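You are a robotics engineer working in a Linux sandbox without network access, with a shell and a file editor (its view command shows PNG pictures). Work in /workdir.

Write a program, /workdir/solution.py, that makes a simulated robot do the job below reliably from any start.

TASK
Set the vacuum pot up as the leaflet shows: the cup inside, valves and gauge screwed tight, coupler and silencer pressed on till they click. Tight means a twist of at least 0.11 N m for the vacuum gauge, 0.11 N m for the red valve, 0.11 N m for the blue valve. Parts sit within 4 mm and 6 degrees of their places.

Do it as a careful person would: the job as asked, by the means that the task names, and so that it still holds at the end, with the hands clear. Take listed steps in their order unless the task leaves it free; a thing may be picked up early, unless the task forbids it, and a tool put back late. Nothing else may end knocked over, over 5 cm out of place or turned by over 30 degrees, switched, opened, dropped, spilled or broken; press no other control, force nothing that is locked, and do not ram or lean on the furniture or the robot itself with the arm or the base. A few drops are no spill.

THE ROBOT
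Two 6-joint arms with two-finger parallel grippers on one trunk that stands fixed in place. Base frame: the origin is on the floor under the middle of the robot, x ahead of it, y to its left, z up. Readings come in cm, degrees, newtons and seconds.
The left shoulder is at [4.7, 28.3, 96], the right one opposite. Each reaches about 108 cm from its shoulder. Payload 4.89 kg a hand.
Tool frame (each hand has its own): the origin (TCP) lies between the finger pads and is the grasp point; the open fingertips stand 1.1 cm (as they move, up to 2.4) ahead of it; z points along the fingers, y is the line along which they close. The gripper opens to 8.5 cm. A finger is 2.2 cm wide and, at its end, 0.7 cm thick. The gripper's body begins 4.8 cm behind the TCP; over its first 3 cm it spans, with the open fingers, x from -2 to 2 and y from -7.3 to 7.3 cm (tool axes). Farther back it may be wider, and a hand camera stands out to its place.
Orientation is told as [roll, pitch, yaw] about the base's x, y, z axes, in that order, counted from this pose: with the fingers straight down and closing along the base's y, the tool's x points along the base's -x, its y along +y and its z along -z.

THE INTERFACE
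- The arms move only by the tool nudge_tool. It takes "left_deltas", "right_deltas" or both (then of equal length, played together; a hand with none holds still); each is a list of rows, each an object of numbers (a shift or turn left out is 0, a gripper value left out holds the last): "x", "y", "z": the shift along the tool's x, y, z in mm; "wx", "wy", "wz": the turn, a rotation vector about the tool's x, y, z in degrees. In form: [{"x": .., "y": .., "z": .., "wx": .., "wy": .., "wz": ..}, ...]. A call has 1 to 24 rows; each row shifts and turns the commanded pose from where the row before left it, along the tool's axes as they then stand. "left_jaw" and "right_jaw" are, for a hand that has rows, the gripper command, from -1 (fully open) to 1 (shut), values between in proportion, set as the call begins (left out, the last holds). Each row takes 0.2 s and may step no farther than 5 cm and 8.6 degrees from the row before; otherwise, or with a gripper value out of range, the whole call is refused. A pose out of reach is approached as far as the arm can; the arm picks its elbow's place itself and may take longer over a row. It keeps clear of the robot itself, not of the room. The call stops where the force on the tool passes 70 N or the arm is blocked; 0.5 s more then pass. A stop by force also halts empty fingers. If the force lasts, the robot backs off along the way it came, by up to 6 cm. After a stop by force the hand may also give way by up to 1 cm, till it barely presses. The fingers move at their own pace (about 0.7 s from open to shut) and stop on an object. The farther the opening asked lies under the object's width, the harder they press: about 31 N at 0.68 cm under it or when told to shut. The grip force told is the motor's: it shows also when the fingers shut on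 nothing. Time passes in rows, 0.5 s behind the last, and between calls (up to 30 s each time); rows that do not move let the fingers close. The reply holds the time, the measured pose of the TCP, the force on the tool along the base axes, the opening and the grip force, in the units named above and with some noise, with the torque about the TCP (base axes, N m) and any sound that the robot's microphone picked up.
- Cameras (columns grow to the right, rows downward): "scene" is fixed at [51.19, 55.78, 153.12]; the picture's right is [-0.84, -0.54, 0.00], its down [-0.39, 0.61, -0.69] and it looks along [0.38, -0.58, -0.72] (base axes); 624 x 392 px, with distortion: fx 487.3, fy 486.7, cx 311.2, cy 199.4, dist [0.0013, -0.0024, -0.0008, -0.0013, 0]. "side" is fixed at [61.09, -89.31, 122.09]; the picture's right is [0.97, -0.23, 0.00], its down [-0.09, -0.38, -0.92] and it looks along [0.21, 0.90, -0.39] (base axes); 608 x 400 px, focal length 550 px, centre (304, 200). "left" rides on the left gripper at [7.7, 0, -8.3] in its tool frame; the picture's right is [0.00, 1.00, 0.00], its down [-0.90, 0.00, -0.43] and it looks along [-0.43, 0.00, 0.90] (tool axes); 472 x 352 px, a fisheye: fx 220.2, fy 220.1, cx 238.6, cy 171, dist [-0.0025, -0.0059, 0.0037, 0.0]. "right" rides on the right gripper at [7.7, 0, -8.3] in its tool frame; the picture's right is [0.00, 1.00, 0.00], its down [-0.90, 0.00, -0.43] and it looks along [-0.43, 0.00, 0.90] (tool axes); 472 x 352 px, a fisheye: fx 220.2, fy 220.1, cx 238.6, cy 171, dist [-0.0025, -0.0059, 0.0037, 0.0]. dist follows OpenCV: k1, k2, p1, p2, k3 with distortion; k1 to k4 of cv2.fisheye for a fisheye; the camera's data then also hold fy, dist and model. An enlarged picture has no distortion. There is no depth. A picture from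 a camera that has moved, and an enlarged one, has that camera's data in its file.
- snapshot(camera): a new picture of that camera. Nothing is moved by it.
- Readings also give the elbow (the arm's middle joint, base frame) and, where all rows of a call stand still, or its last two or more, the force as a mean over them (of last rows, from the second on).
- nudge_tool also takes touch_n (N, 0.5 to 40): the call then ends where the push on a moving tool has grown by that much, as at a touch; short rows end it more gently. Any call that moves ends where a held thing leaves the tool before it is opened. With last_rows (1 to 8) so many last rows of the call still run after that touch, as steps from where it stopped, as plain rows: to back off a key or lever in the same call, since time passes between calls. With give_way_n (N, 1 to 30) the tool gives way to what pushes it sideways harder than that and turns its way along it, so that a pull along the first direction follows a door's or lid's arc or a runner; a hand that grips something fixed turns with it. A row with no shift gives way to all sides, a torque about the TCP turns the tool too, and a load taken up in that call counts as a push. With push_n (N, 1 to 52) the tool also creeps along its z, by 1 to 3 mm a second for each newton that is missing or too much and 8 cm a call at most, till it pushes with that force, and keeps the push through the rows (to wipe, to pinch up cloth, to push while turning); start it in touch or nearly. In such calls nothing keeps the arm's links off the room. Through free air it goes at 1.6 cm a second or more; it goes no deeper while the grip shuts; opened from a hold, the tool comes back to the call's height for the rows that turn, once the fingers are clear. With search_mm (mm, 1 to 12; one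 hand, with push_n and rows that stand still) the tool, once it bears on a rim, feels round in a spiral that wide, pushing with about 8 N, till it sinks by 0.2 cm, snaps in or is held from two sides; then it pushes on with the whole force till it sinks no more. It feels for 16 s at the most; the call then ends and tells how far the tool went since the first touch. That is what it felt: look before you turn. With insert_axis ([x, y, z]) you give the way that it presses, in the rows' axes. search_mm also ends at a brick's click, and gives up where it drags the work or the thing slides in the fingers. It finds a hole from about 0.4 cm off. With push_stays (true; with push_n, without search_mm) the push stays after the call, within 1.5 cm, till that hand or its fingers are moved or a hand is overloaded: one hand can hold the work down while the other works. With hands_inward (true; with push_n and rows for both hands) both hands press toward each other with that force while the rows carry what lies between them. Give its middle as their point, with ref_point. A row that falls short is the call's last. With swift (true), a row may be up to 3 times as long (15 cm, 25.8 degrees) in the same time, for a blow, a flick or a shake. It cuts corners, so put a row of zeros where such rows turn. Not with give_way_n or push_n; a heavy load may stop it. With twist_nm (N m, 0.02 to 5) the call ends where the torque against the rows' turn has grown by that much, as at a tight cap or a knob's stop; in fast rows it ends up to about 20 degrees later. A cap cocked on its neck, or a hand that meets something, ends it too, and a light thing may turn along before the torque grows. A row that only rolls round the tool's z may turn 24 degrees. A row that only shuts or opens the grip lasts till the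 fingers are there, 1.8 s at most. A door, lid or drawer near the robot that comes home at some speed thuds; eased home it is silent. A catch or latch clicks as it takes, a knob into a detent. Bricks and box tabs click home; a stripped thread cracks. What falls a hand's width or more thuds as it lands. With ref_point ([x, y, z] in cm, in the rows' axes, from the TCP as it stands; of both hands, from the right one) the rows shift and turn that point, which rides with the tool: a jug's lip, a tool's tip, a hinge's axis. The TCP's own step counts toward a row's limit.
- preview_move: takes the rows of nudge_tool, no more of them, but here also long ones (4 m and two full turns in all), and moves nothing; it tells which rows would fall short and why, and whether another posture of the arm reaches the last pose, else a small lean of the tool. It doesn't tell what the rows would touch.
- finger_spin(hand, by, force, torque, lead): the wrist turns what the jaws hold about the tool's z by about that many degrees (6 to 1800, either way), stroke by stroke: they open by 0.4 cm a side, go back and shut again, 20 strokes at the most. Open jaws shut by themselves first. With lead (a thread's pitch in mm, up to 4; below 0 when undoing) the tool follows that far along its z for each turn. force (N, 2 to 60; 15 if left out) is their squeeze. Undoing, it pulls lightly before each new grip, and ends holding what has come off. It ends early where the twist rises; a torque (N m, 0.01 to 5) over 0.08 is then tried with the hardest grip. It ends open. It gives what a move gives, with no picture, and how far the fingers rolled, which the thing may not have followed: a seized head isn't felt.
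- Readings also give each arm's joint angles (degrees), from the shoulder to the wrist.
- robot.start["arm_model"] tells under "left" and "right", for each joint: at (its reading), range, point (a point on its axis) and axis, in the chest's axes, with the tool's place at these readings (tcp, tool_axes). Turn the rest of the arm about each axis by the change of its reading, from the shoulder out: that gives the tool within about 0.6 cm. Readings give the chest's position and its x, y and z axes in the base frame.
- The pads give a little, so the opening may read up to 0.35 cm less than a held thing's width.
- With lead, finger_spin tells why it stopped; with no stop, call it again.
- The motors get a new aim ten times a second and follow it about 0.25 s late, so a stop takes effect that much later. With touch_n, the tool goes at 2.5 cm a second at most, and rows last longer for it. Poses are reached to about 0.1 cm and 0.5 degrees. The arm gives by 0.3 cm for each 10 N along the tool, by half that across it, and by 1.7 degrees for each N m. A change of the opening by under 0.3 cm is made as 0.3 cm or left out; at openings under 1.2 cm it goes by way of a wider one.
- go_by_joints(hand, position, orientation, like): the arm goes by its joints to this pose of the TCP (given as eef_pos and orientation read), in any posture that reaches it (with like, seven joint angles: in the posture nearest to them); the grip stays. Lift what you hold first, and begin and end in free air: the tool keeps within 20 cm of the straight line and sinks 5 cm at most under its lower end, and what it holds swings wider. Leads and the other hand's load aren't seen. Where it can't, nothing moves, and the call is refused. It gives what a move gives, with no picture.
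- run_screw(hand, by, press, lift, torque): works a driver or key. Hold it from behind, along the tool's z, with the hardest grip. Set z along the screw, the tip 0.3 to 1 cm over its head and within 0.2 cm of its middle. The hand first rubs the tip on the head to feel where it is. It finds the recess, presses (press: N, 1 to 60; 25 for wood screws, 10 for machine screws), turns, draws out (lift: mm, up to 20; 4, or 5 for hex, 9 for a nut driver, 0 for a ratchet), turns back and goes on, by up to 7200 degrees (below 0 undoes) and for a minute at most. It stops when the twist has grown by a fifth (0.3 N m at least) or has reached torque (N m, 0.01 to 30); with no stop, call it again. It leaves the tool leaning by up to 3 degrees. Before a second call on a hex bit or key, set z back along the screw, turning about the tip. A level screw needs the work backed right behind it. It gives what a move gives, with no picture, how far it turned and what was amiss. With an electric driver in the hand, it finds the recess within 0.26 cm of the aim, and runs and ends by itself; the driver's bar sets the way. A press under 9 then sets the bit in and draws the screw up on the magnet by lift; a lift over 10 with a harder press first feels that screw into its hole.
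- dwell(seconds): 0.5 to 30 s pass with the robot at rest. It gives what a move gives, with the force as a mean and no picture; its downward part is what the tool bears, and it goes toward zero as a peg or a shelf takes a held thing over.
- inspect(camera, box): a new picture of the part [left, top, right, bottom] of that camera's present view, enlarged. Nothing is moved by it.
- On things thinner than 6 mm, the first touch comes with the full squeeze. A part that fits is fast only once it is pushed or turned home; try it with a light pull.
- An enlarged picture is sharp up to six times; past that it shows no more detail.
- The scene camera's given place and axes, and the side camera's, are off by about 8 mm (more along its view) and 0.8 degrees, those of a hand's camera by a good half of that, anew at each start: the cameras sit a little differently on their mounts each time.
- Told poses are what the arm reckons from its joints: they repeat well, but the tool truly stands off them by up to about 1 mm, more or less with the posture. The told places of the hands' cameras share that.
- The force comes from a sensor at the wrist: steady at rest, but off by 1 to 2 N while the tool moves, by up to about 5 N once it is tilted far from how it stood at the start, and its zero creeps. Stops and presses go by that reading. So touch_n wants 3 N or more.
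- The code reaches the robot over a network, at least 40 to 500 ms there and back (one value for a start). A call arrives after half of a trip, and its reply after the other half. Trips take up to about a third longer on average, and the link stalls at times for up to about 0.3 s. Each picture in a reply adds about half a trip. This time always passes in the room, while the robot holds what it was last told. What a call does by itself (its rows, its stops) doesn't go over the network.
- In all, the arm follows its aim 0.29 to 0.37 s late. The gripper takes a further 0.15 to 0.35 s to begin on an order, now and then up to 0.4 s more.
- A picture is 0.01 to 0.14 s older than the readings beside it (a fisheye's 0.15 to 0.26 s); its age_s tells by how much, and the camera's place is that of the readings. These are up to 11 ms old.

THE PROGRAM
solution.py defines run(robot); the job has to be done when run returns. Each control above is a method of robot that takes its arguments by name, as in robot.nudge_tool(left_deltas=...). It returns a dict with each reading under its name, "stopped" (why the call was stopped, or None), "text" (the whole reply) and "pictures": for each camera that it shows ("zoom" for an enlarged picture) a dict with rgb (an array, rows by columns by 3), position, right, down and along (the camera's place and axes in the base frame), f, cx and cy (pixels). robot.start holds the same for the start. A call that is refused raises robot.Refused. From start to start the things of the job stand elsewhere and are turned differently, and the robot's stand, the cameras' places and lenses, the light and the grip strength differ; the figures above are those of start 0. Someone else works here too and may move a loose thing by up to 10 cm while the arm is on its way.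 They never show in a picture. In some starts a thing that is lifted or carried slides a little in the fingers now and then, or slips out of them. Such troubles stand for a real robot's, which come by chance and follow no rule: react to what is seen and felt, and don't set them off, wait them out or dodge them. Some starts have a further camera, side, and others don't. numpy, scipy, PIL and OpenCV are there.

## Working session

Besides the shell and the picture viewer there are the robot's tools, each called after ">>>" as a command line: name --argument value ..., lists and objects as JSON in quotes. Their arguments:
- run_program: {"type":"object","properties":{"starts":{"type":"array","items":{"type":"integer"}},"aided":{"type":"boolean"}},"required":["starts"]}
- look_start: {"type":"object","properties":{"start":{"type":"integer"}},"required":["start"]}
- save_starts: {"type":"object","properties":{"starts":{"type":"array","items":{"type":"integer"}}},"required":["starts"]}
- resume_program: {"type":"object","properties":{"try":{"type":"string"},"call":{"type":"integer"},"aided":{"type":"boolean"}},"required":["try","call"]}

Start 0 reads:
clock: 0.0
left_eef_pos: [55.5, 23.75, 109.98]
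left_orientation: [0.0, 0.0, 0.0]
left_wrist_force: [0.0, 0.0, 0.0]
left_moment: [0.0, 0.0, 0.0]
left_width: 8.5
left_gripper_force: 0.0
left_joint angles: [5.5, 2.8, 0.0, 93.5, 96.2, 90.0, 5.5]
left_elbow: [8.0, 41.1, 138.51]
right_eef_pos: [55.93, -30.93, 99.73]
right_orientation: [0.0, 0.0, -0.1]
right_wrist_force: [0.0, 0.0, 0.0]
right_moment: [0.0, 0.0, 0.0]
right_width: 8.5
right_gripper_force: 0.0
right_joint angles: [-2.7, 3.9, 0.0, 107.7, 111.7, 90.0, -2.6]
right_elbow: [8.91, -41.38, 138.41]
chest position: [-0.0, -0.0, 96.01]
chest axes: [[1.0, -0.0002, 0.0], [0.0002, 1.0, 0.0], [0.0, 0.0, 1.0]]
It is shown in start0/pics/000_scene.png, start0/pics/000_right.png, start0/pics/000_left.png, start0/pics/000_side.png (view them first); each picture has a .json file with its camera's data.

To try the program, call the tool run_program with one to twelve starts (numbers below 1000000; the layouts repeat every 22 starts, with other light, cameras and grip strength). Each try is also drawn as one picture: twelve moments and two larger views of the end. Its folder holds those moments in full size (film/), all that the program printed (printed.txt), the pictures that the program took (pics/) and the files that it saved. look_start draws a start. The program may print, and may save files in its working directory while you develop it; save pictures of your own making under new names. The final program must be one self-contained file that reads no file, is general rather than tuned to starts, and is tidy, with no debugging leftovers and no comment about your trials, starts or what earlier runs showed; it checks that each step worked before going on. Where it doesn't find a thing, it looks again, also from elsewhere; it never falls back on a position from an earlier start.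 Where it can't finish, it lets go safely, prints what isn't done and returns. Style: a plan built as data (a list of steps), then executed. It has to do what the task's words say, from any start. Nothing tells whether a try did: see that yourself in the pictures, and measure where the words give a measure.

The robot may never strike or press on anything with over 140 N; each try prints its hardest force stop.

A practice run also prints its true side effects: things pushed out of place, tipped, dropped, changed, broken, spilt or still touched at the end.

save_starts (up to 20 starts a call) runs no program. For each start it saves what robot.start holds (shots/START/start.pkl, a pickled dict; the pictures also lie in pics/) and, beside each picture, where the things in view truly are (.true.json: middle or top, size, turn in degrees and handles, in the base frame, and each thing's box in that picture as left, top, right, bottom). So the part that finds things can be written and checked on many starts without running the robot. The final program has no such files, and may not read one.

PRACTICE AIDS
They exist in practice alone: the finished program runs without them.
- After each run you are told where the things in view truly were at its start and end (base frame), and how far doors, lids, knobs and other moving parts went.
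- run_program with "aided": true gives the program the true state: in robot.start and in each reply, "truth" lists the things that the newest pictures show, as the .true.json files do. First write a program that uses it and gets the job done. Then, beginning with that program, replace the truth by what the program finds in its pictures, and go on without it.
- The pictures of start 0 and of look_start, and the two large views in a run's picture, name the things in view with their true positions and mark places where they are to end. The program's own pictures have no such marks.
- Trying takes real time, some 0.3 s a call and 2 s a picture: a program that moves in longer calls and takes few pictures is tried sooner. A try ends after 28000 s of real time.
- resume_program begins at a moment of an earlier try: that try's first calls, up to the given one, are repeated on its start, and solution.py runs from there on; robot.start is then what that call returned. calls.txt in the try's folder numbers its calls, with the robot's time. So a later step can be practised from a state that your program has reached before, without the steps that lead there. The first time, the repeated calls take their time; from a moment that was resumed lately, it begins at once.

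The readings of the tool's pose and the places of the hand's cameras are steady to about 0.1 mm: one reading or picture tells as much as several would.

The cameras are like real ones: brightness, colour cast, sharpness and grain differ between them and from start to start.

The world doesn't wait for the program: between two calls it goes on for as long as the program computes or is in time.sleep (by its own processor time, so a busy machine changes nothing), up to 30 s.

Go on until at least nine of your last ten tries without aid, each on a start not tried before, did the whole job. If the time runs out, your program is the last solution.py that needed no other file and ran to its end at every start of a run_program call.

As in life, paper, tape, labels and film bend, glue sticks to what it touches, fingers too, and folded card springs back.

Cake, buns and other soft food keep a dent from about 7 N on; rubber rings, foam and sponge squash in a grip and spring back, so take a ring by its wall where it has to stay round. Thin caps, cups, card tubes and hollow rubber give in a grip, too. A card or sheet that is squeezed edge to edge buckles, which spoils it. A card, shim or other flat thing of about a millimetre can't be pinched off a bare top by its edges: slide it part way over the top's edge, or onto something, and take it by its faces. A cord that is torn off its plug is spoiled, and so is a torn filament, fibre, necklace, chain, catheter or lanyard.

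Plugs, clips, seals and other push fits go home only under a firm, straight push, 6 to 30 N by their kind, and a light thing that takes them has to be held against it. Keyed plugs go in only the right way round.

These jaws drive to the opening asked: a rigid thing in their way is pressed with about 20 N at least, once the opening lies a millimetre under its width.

```bash
cd /workdir; ls -laR . | head -50; for f in start0/pics/*.json; do echo $f; cat $f; echo; done; nproc; free -g; python3 -c "import numpy, scipy, cv2, PIL; print(numpy.__version__, scipy.__version__, cv2.__version__, PIL.__version__)"; python3 --version; pip list 2>/dev/null
```

```text
.:
total 16
drwxr-xr-x  4 agent agent 4096 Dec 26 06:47 .
drwxr-xr-x 22 root  root  4096 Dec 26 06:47 ..
drwxr-xr-x  2 agent agent 4096 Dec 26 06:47 pics
drwxr-xr-x  3 agent agent 4096 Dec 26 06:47 start0

./pics:
total 8
drwxr-xr-x 2 agent agent 4096 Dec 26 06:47 .
drwxr-xr-x 4 agent agent 4096 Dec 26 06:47 ..

./start0:
total 12
drwxr-xr-x 3 agent agent 4096 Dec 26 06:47 .
drwxr-xr-x 4 agent agent 4096 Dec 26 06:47 ..
drwxr-xr-x 2 agent agent 4096 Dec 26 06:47 pics

./start0/pics:
total 1212
drwxr-xr-x 2 agent agent   4096 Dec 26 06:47 .
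drwxr-xr-x 3 agent agent   4096 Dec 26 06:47 ..
-rw-r--r-- 1 agent agent    269 Jan  1  1970 000_left.json
-rw-r--r-- 1 agent agent 255818 Jan  1  1970 000_left.png
-rw-r--r-- 1 agent agent    265 Jan  1  1970 000_right.json
-rw-r--r-- 1 agent agent 213413 Jan  1  1970 000_right.png
-rw-r--r-- 1 agent agent    275 Jan  1  1970 000_scene.json
-rw-r--r-- 1 agent agent 354084 Jan  1  1970 000_scene.png
-rw-r--r-- 1 agent agent    197 Jan  1  1970 000_side.json
-rw-r--r-- 1 agent agent 384054 Jan  1  1970 000_side.png
start0/pics/000_left.json
{"position": [47.84, 23.76, 118.34], "right": [0.0003, 1.0, -0.0002], "down": [0.9027, -0.0002, 0.4304], "along": [0.4304, -0.0003, -0.9027], "f": 220.2, "cx": 238.6, "cy": 171.0, "fy": 220.1, "dist": [-0.0025, -0.0059, 0.0037, 0.0], "model": "fisheye", "age_s": 0.252}
start0/pics/000_right.json
{"position": [48.26, -30.93, 108.13], "right": [0.0019, 1.0, 0.0009], "down": [0.9023, -0.0021, 0.4311], "along": [0.4311, 0.0, -0.9023], "f": 220.2, "cx": 238.6, "cy": 171.0, "fy": 220.1, "dist": [-0.0025, -0.0059, 0.0037, 0.0], "model": "fisheye", "age_s": 0.195}
start0/pics/000_scene.json
{"position": [51.19, 55.78, 153.12], "right": [-0.8396, -0.5431, 0.0], "down": [-0.392, 0.606, -0.6921], "along": [0.3759, -0.5811, -0.7218], "f": 487.3, "cx": 311.2, "cy": 199.4, "fy": 486.7, "dist": [0.0013, -0.0024, -0.0008, -0.0013, 0], "model": "radial", "age_s": 0.101}
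start0/pics/000_side.json
{"position": [61.09, -89.31, 122.09], "right": [0.9735, -0.2286, 0.0], "down": [-0.0884, -0.3766, -0.9221], "along": [0.2108, 0.8977, -0.3869], "f": 549.5, "cx": 304.0, "cy": 200.0, "age_s": 0.105}
2
               total        used        free      shared  buff/cache   available
Mem:               3           0           3           0           0           3
Swap:              0           0           0
2.3.5 1.16.1 4.12.0 12.3.0
Python 3.13.15
```

View /workdir/start0/pics/000_scene.png

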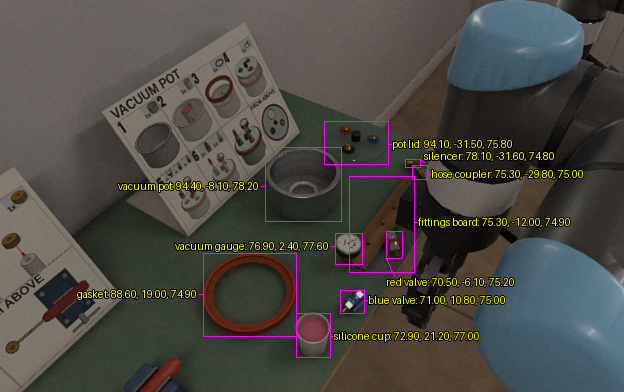

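View /workdir/start0/pics/000_right.png

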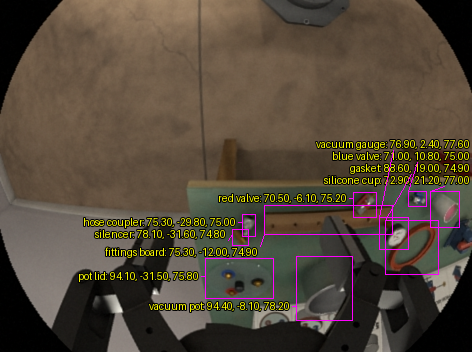

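View /workdir/start0/pics/000_left.png

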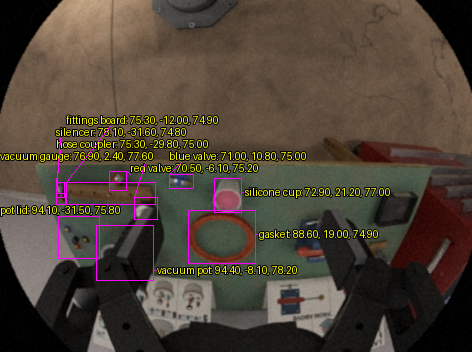

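View /workdir/start0/pics/000_side.png

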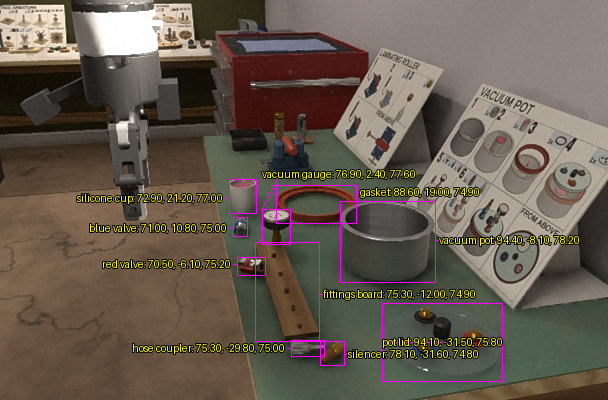

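>>> save_starts --starts '[0,1,2,3,4,5,6,7,8,9,10,11,12,13,14,15,16,17,18,19]'

```text
shots/0: start.pkl, pics/000_scene.true.json, pics/000_right.true.json, pics/000_left.true.json, pics/000_side.true.json
shots/1: start.pkl, pics/000_scene.true.json, pics/000_right.true.json, pics/000_left.true.json, pics/000_side.true.json
shots/2: start.pkl, pics/000_scene.true.json, pics/000_right.true.json, pics/000_left.true.json, pics/000_side.true.json
shots/3: start.pkl, pics/000_scene.true.json, pics/000_right.true.json, pics/000_left.true.json, pics/000_side.true.json
shots/4: start.pkl, pics/000_scene.true.json, pics/000_right.true.json, pics/000_left.true.json, pics/000_side.true.json
shots/5: start.pkl, pics/000_scene.true.json, pics/000_right.true.json, pics/000_left.true.json, pics/000_side.true.json
shots/6: start.pkl, pics/000_scene.true.json, pics/000_right.true.json, pics/000_left.true.json, pics/000_side.true.json
shots/7: start.pkl, pics/000_scene.true.json, pics/000_right.true.json, pics/000_left.true.json, pics/000_side.true.json
shots/8: start.pkl, pics/000_scene.true.json, pics/000_right.true.json, pics/000_left.true.json, pics/000_side.true.json
shots/9: start.pkl, pics/000_scene.true.json, pics/000_right.true.json, pics/000_left.true.json, pics/000_side.true.json
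shots/10: start.pkl, pics/000_scene.true.json, pics/000_right.true.json, pics/000_left.true.json, pics/000_side.true.json
shots/11: start.pkl, pics/000_scene.true.json, pics/000_right.true.json, pics/000_left.true.json, pics/000_side.true.json
shots/12: start.pkl, pics/000_scene.true.json, pics/000_right.true.json, pics/000_left.true.json, pics/000_side.true.json
shots/13: start.pkl, pics/000_scene.true.json, pics/000_right.true.json, pics/000_left.true.json, pics/000_side.true.json
shots/14: start.pkl, pics/000_scene.true.json, pics/000_right.true.json, pics/000_left.true.json, pics/000_side.true.json
shots/15: start.pkl, pics/000_scene.true.json, pics/000_right.true.json, pics/000_left.true.json, pics/000_side.true.json
shots/16: start.pkl, pics/000_scene.true.json, pics/000_right.true.json, pics/000_left.true.json, pics/000_side.true.json
shots/17: start.pkl, pics/000_scene.true.json, pics/000_right.true.json, pics/000_left.true.json, pics/000_side.true.json
shots/18: start.pkl, pics/000_scene.true.json, pics/000_right.true.json, pics/000_left.true.json, pics/000_side.true.json
shots/19: start.pkl, pics/000_scene.true.json, pics/000_right.true.json, pics/000_left.true.json, pics/000_side.true.json
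```

```bash
cd /workdir; cat > solution.py <<'E'
import pickle, numpy as np
from PIL import Image
def run(robot):
    s = robot.start
    print({k:(v if k not in('pictures',) else list(v)) for k,v in s.items()})
    print([m for m in dir(robot) if not m.startswith('_')])
    def z(cam, box, name):
        r = robot.inspect(camera=cam, box=box)
        p = r['pictures']
        print(name, {k:{a:(b if a!='rgb' else b.shape) for a,b in v.items()} for k,v in p.items()}, r['text'])
        Image.fromarray(p['zoom']['rgb']).save(name+'.png')
    z('scene',[100,20,304,240],'leaf')
    z('scene',[105,70,209,170],'leaf1')
    z('scene',[170,30,274,130],'leaf2')
    z('scene',[140,130,244,230],'leaf3')
    z('scene',[200,90,304,190],'leaf4')
    z('side',[410,80,608,310],'sleaf')
    z('side',[420,170,520,270],'sleaf1')
    z('side',[480,190,580,300],'sleaf2')
    z('side',[440,100,540,190],'sleaf3')
    z('side',[508,110,608,210],'sleaf4')
    z('side',[380,290,510,390],'slid')
    z('side',[220,170,330,290],'sparts')
    z('side',[270,300,370,380],'sparts2')
E
```

```text
(no output)
```

>>> run_program --starts '[0]' --aided true

```text
start 0: the program ran to its end; ended at 7 s after 13 calls; force stops 0; side effects: none; picture: runs/002_start0/film.png
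truly, at the start (base frame, cm): vacuum pot middle [94.4, -8.1, 78.2], turned 49.0 degrees; silicone cup middle [72.9, 21.2, 77.0], turned 102.0 degrees; gasket middle [88.6, 19.0, 74.9], turned -84.0 degrees; pot lid middle [94.1, -31.5, 75.8], turned 5.0 degrees; red valve middle [70.5, -6.1, 75.2], turned -161.0 degrees; blue valve middle [71.0, 10.8, 75.0], turned 170.0 degrees; vacuum gauge middle [76.9, 2.4, 77.6], turned -69.0 degrees; hose coupler middle [75.3, -29.8, 75.0], turned -14.0 degrees; silencer middle [78.1, -31.6, 74.8], turned -57.0 degrees; fittings board middle [75.3, -12.0, 74.9], turned -90.0 degrees
truly, at the end (base frame, cm): vacuum pot middle [94.4, -8.1, 78.2], turned 49.0 degrees; silicone cup middle [72.9, 21.2, 77.0], turned 102.0 degrees; gasket middle [88.6, 19.0, 74.9], turned -84.0 degrees; pot lid middle [94.1, -31.5, 75.8], turned 5.0 degrees; red valve middle [70.5, -6.1, 75.2], turned -161.0 degrees; blue valve middle [71.0, 10.8, 75.0], turned 170.0 degrees; vacuum gauge middle [76.9, 2.4, 77.6], turned -69.0 degrees; hose coupler middle [75.3, -29.8, 75.0], turned -14.0 degrees; silencer middle [78.1, -31.6, 74.8], turned -57.0 degrees; fittings board middle [75.3, -12.0, 74.9], turned -90.0 degrees
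right': array([ 0.9735, -0.2286,  0.    ]), 'down': array([-0.0884, -0.3766, -0.9221]), 'along': array([ 0.2108,  0.8977, -0.3869]), 'f': 955.6, 'cx': 79.3, 'cy': 208.7, 'age_s': 0.069, 'rgb': (400, 608, 3)}} 1.74 times; it has an f, cx and cy of its own
sleaf1 {'zoom': {'position': array([ 61.09, -89.31, 122.09]), 'right': array([ 0.9735, -0.2286,  0.    ]), 'down': array([-0.0884, -0.3766, -0.9221]), 'along': array([ 0.2108,  0.8977, -0.3869]), 'f': 2198.0, 'cx': -360.0, 'cy': 120.0, 'age_s': 0.084, 'rgb': (400, 608, 3)}} 4.00 times; it has an f, cx and cy of its own
sleaf2 {'zoom': {'position': array([ 61.09, -89.31, 122.09]), 'right': array([ 0.9735, -0.2286,  0.    ]), 'down': array([-0.0884, -0.3766, -0.9221]), 'along': array([ 0.2108,  0.8977, -0.3869]), 'f': 1998.2, 'cx': -497.5, 'cy': 36.4, 'age_s': 0.108, 'rgb': (400, 608, 3)}} 3.64 times; it has an f, cx and cy of its own
sleaf3 {'zoom': {'position': array([ 61.09, -89.31, 122.09]), 'right': array([ 0.9735, -0.2286,  0.    ]), 'down': array([-0.0884, -0.3766, -0.9221]), 'along': array([ 0.2108,  0.8977, -0.3869]), 'f': 2442.2, 'cx': -522.7, 'cy': 444.4, 'age_s': 0.102, 'rgb': (400, 608, 3)}} 4.44 times; it has an f, cx and cy of its own
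sleaf4 {'zoom': {'position': array([ 61.09, -89.31, 122.09]), 'right': array([ 0.9735, -0.2286,  0.    ]), 'down': array([-0.0884, -0.3766, -0.9221]), 'along': array([ 0.2108,  0.8977, -0.3869]), 'f': 2198.0, 'cx': -608.0, 'cy': 360.0, 'age_s': 0.107, 'rgb': (400, 608, 3)}} 4.00 times; it has an f, cx and cy of its own
slid {'zoom': {'position': array([ 61.09, -89.31, 122.09]), 'right': array([ 0.9735, -0.2286,  0.    ]), 'down': array([-0.0884, -0.3766, -0.9221]), 'along': array([ 0.2108,  0.8977, -0.3869]), 'f': 2198.0, 'cx': -260.0, 'cy': -360.0, 'age_s': 0.074, 'rgb': (400, 608, 3)}} 4.00 times; it has an f, cx and cy of its own
sparts {'zoom': {'position': array([ 61.09, -89.31, 122.09]), 'right': array([ 0.9735, -0.2286,  0.    ]), 'down': array([-0.0884, -0.3766, -0.9221]), 'along': array([ 0.2108,  0.8977, -0.3869]), 'f': 1831.7, 'cx': 400.7, 'cy': 100.0, 'age_s': 0.061, 'rgb': (400, 608, 3)}} 3.33 times; it has an f, cx and cy of its own
sparts2 {'zoom': {'position': array([ 61.09, -89.31, 122.09]), 'right': array([ 0.9735, -0.2286,  0.    ]), 'down': array([-0.0884, -0.3766, -0.9221]), 'along': array([ 0.2108,  0.8977, -0.3869]), 'f': 2747.5, 'cx': 224.0, 'cy': -500.0, 'age_s': 0.106, 'rgb': (400, 608, 3)}} 5.00 times; it has an f, cx and cy of its own
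```

```bash
cd /workdir; ls -R runs | head -80; head -c 5000 runs/002_start0/printed.txt; cat shots/0/pics/000_scene.true.json; cat runs/002_start0/calls.txt
```

```text
runs:
002_start0

runs/002_start0:
calls.txt
film
film.png
leaf.png
leaf1.png
leaf2.png
leaf3.png
leaf4.png
pics
printed.txt
sleaf.png
sleaf1.png
sleaf2.png
sleaf3.png
sleaf4.png
slid.png
solution.py
sparts.png
sparts2.png

runs/002_start0/film:
00_0s.png
01_0s.png
02_0s.png
03_5s.png
04_5s.png
05_5s.png
06_5s.png
07_5s.png
08_5s.png
09_7s.png
10_7s.png
11_7s.png

runs/002_start0/pics:
000_left.json
000_left.png
000_right.json
000_right.png
000_scene.json
000_scene.png
000_side.json
000_side.png
001_zoom.json
001_zoom.png
002_zoom.json
002_zoom.png
003_zoom.json
003_zoom.png
004_zoom.json
004_zoom.png
005_zoom.json
005_zoom.png
006_zoom.json
006_zoom.png
007_zoom.json
007_zoom.png
008_zoom.json
008_zoom.png
009_zoom.json
009_zoom.png
010_zoom.json
010_zoom.png
012_zoom.json
012_zoom.png
013_zoom.json
013_zoom.png
014_zoom.json
014_zoom.png
{'stopped': None, 'text': 'clock: 0.0\nleft_eef_pos: [55.5, 23.75, 109.98]\nleft_orientation: [0.0, 0.0, 0.0]\nleft_wrist_force: [0.0, 0.0, 0.0]\nleft_moment: [0.0, 0.0, 0.0]\nleft_width: 8.5\nleft_gripper_force: 0.0\nleft_joint angles: [5.5, 2.8, 0.0, 93.5, 96.2, 90.0, 5.5]\nleft_elbow: [8.0, 41.1, 138.51]\nright_eef_pos: [55.93, -30.93, 99.73]\nright_orientation: [0.0, 0.0, -0.1]\nright_wrist_force: [0.0, 0.0, 0.0]\nright_moment: [0.0, 0.0, 0.0]\nright_width: 8.5\nright_gripper_force: 0.0\nright_joint angles: [-2.7, 3.9, 0.0, 107.7, 111.7, 90.0, -2.6]\nright_elbow: [8.91, -41.38, 138.41]\nchest position: [-0.0, -0.0, 96.01]\nchest axes: [[1.0, -0.0002, 0.0], [0.0002, 1.0, 0.0], [0.0, 0.0, 1.0]]', 'clock': 0.0, 'left_eef_pos': [55.5, 23.75, 109.98], 'left_orientation':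 [0.0, 0.0, 0.0], 'left_wrist_force': [0.0, 0.0, 0.0], 'left_moment': [0.0, 0.0, 0.0], 'left_width': 8.5, 'left_gripper_force': 0.0, 'left_joint angles': [5.5, 2.8, 0.0, 93.5, 96.2, 90.0, 5.5], 'left_elbow': [8.0, 41.1, 138.51], 'right_eef_pos': [55.93, -30.93, 99.73], 'right_orientation': [0.0, 0.0, -0.1], 'right_wrist_force': [0.0, 0.0, 0.0], 'right_moment': [0.0, 0.0, 0.0], 'right_width': 8.5, 'right_gripper_force': 0.0, 'right_joint angles': [-2.7, 3.9, 0.0, 107.7, 111.7, 90.0, -2.6], 'right_elbow': [8.91, -41.38, 138.41], 'chest position': [-0.0, -0.0, 96.01], 'chest axes': [[1.0, -0.0002, 0.0], [0.0002, 1.0, 0.0], [0.0, 0.0, 1.0]], 'truth': [{'name': 'vacuum pot', 'centre': [94.4, -8.1, 78.2], 'size': [16.2, 16.2, 8.5], 'yaw': 49.0, 'tilt': 0, 'foot_top_z': [74.0, 82.5]}, {'name': 'silicone cup', 'centre': [72.9, 21.2, 77.0], 'size': [5.6, 5.6, 6.0], 'yaw': 102.0, 'tilt': 0, 'foot_top_z': [74.0, 80.0]}, {'name': 'gasket', 'centre': [88.6, 19.0, 74.9], 'size': [17.5, 17.5, 1.8], 'yaw': -84.0, 'tilt': 0, 'foot_top_z': [74.0, 75.8]}, {'name': 'pot lid', 'centre': [94.1, -31.5, 75.8], 'size': [16.2, 16.2, 3.6], 'yaw': 5.0, 'tilt': 0, 'foot_top_z': [74.0, 77.6]}, {'name': 'red valve', 'centre': [70.5, -6.1, 75.2], 'size': [2.2, 2.8, 5.4], 'yaw': -161.0, 'tilt': 100, 'foot_top_z': [73.3, 77.2]}, {'name': 'blue valve', 'centre': [71.0, 10.8, 75.0], 'size': [2.2, 2.8, 5.4], 'yaw': 170.0, 'tilt': 90, 'foot_top_z': [73.5, 76.5]}, {'name': 'vacuum gauge', 'centre': [76.9, 2.4, 77.6], 'size': [5.0, 5.0, 5.4], 'yaw': -69.0, 'tilt': 0, 'foot_top_z': [74.9, 80.3]}, {'name': 'hose coupler', 'centre': [75.3, -29.8, 75.0], 'size': [2.0, 2.0, 4.5], 'yaw': -14.0, 'tilt': 90, 'foot_top_z': [74.0, 76.0]}, {'name': 'silencer', 'centre': [78.1, -31.6, 74.8], 'size': [1.8, 1.7, 3.5], 'yaw':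 -57.0, 'tilt': 98, 'foot_top_z': [73.7, 75.9]}, {'name': 'fittings board', 'centre': [75.3, -12.0, 74.9], 'size': [29.0, 5.0, 1.9], 'yaw': -90.0, 'tilt': 0, 'foot_top_z': [74.0, 75.9]}], 'pictures': ['scene', 'right', 'left', 'side'], 'arm_model': {'left': {'at': [5.51, 2.78, 0.0, 93.46, 96.23, 89.96, 5.52], 'range': [[-170.0, 170.0], [-95.0, 112.0], [0.0, 0.0], [2.0, 164.0], [-66.0, 273.0], [-170.0, 170.0], [-175.0, 175.0]], 'point': [[6.0, 42.0, 0.0], [4.68, 28.26, 0.0], [4.68, 28.26, 0.0], [7.98, 41.11, 42.45], [46.77, 37.36, 38.19], [45.55, 24.72, 38.19], [55.5, 23.76, 28.19]], 'axis': [[0.0, 0.0, -1.0], [0.096, 0.9954, 0.0], [0.0, 0.0, 0.0], [0.096, 0.9954, 0.0], [-0.096, -0.9954, 0.0], [0.9954, -0.096, -0.0001], [0.0002, 0.0007, 1.0]], 'slides': [False, False, False, False, False, False, False], 'tcp': [55.5, 23.75, 13.99], 'tool_axes': [[-1.0, -0.0002, 0.0002], [-0.0002, 1.0, -0.0007], [-0.0002, -0.0007, -1.0]]}, 'right': {'at': [-2.68, 3.95, 0.0, 107.75, 111.74, 90.0, -2.61], 'range': [[-170.0, 170.0], [-95.0, 112.0], [0.0, 0.0], [2.0, 164.0], [-66.0, 273.0], [-170.0, 170.0], [-175.0, 175.0]], 'point': [[6.0, -42.0, 0.0], [6.64, -28.22, 0.0], [6.64, -28.22, 0.0], [8.95, -41.44, 42.4], [45.34, -43.14, 27.91], [45.93, -30.45, 27.91], [55.93, -30.92, 17.92]], 'axis': [[0.0, 0.0, 1.0], [0.0467, 0.9989, 0.0], [0.0, 0.0, 0.0], [0.0467, 0.9989, 0.0], [-0.0467, -0.9989, 0.0], [-0.9989, 0.0467, -0.0008], [0.0008, 0.0, -1.0]], 'slides': [False, False, False, False, False, False, False], 'tcp': [55.94, -30.92, 3.71], 'tool_axes': [[-1.0, 0.0012, -0.0008], [0.0012, 1.0, 0.0], [0.0008, 0.0, -1.0]]}}}
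['Refused', 'start']
leaf {'zoom': {'position': array([ 51.19,  55.78, 153.12]), 'right': array([-0.8396, -0.5431,  0.    ]), 'down': array([-0.392 ,  0.606 , -0.6921]), 'along': array([ 0.3759, -0.5811, -0.7218]), 'f': 859.9, 'cx': 504.2, 'cy': 316.6, 'age_s': 0.07, 'rgb': (388, 624, 3)}} 1.76 times; it has an f, cx and cy of its own
leaf1 {'zoom': {'position': array([ 51.19,  55.78, 153.12]), 'right': array([-0.8396, -0.5431,  0.    ]), 'down': array([-0.392 ,  0.606 , -0.6921]), 'along': array([ 0.3759, -0.5811, -0.7218]), 'f': 1892.1, 'cx': 909.5, 'cy': 502.1, 'age_s': 0.084, 'rgb': (388, 624, 3)}} 3.88 times; it has an f, cx and cy of its own
leaf2 {'zoom': {'position': array([ 51.19,  55.78, 153.12]), 'right': array([-0.8396, -0.5431,  0.    ]), 'down': array([-0.392 ,  0.606 ,{"time_s": 0.0, "things": [{"name": "vacuum pot", "centre": [94.4, -8.1, 78.2], "size": [16.2, 16.2, 8.5], "yaw": 49.0, "tilt": 0, "foot_top_z": [74.0, 82.5], "box": [265, 147, 341, 221]}, {"name": "silicone cup", "centre": [72.9, 21.2, 77.0], "size": [5.6, 5.6, 6.0], "yaw": 102.0, "tilt": 0, "foot_top_z": [74.0, 80.0], "box": [296, 313, 330, 357]}, {"name": "gasket", "centre": [88.6, 19.0, 74.9], "size": [17.5, 17.5, 1.8], "yaw": -84.0, "tilt": 0, "foot_top_z": [74.0, 75.8], "box": [203, 253, 296, 336]}, {"name": "pot lid", "centre": [94.1, -31.5, 75.8], "size": [16.2, 16.2, 3.6], "yaw": 5.0, "tilt": 0, "foot_top_z": [74.0, 77.6], "box": [324, 121, 388, 164]}, {"name": "red valve", "centre": [70.5, -6.1, 75.2], "size": [2.2, 2.8, 5.4], "yaw": -161.0, "tilt": 100, "foot_top_z": [73.3, 77.2], "box": [386, 231, 402, 258]}, {"name": "blue valve", "centre": [71.0, 10.8, 75.0], "size": [2.2, 2.8, 5.4], "yaw": 170.0, "tilt": 90, "foot_top_z": [73.5, 76.5], "box": [340, 290, 364, 313]}, {"name": "vacuum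 gauge", "centre": [76.9, 2.4, 77.6], "size": [5.0, 5.0, 5.4], "yaw": -69.0, "tilt": 0, "foot_top_z": [74.9, 80.3], "box": [335, 233, 362, 264]}, {"name": "hose coupler", "centre": [75.3, -29.8, 75.0], "size": [2.0, 2.0, 4.5], "yaw": -14.0, "tilt": 90, "foot_top_z": [74.0, 76.0], "box": [412, 165, 427, 179]}, {"name": "silencer", "centre": [78.1, -31.6, 74.8], "size": [1.8, 1.7, 3.5], "yaw": -57.0, "tilt": 98, "foot_top_z": [73.7, 75.9], "box": [405, 159, 420, 167]}, {"name": "fittings board", "centre": [75.3, -12.0, 74.9], "size": [29.0, 5.0, 1.9], "yaw": -90.0, "tilt": 0, "foot_top_z": [74.0, 75.9], "box": [349, 176, 414, 272]}]}1 0.2 s inspect
2 0.7 s inspect
3 1.2 s inspect
4 1.8 s inspect
5 2.4 s inspect
6 2.9 s inspect
7 3.5 s inspect
8 4.0 s inspect
9 4.5 s inspect
10 5.1 s inspect
11 5.7 s inspect
12 6.2 s inspect
13 6.8 s inspect
```

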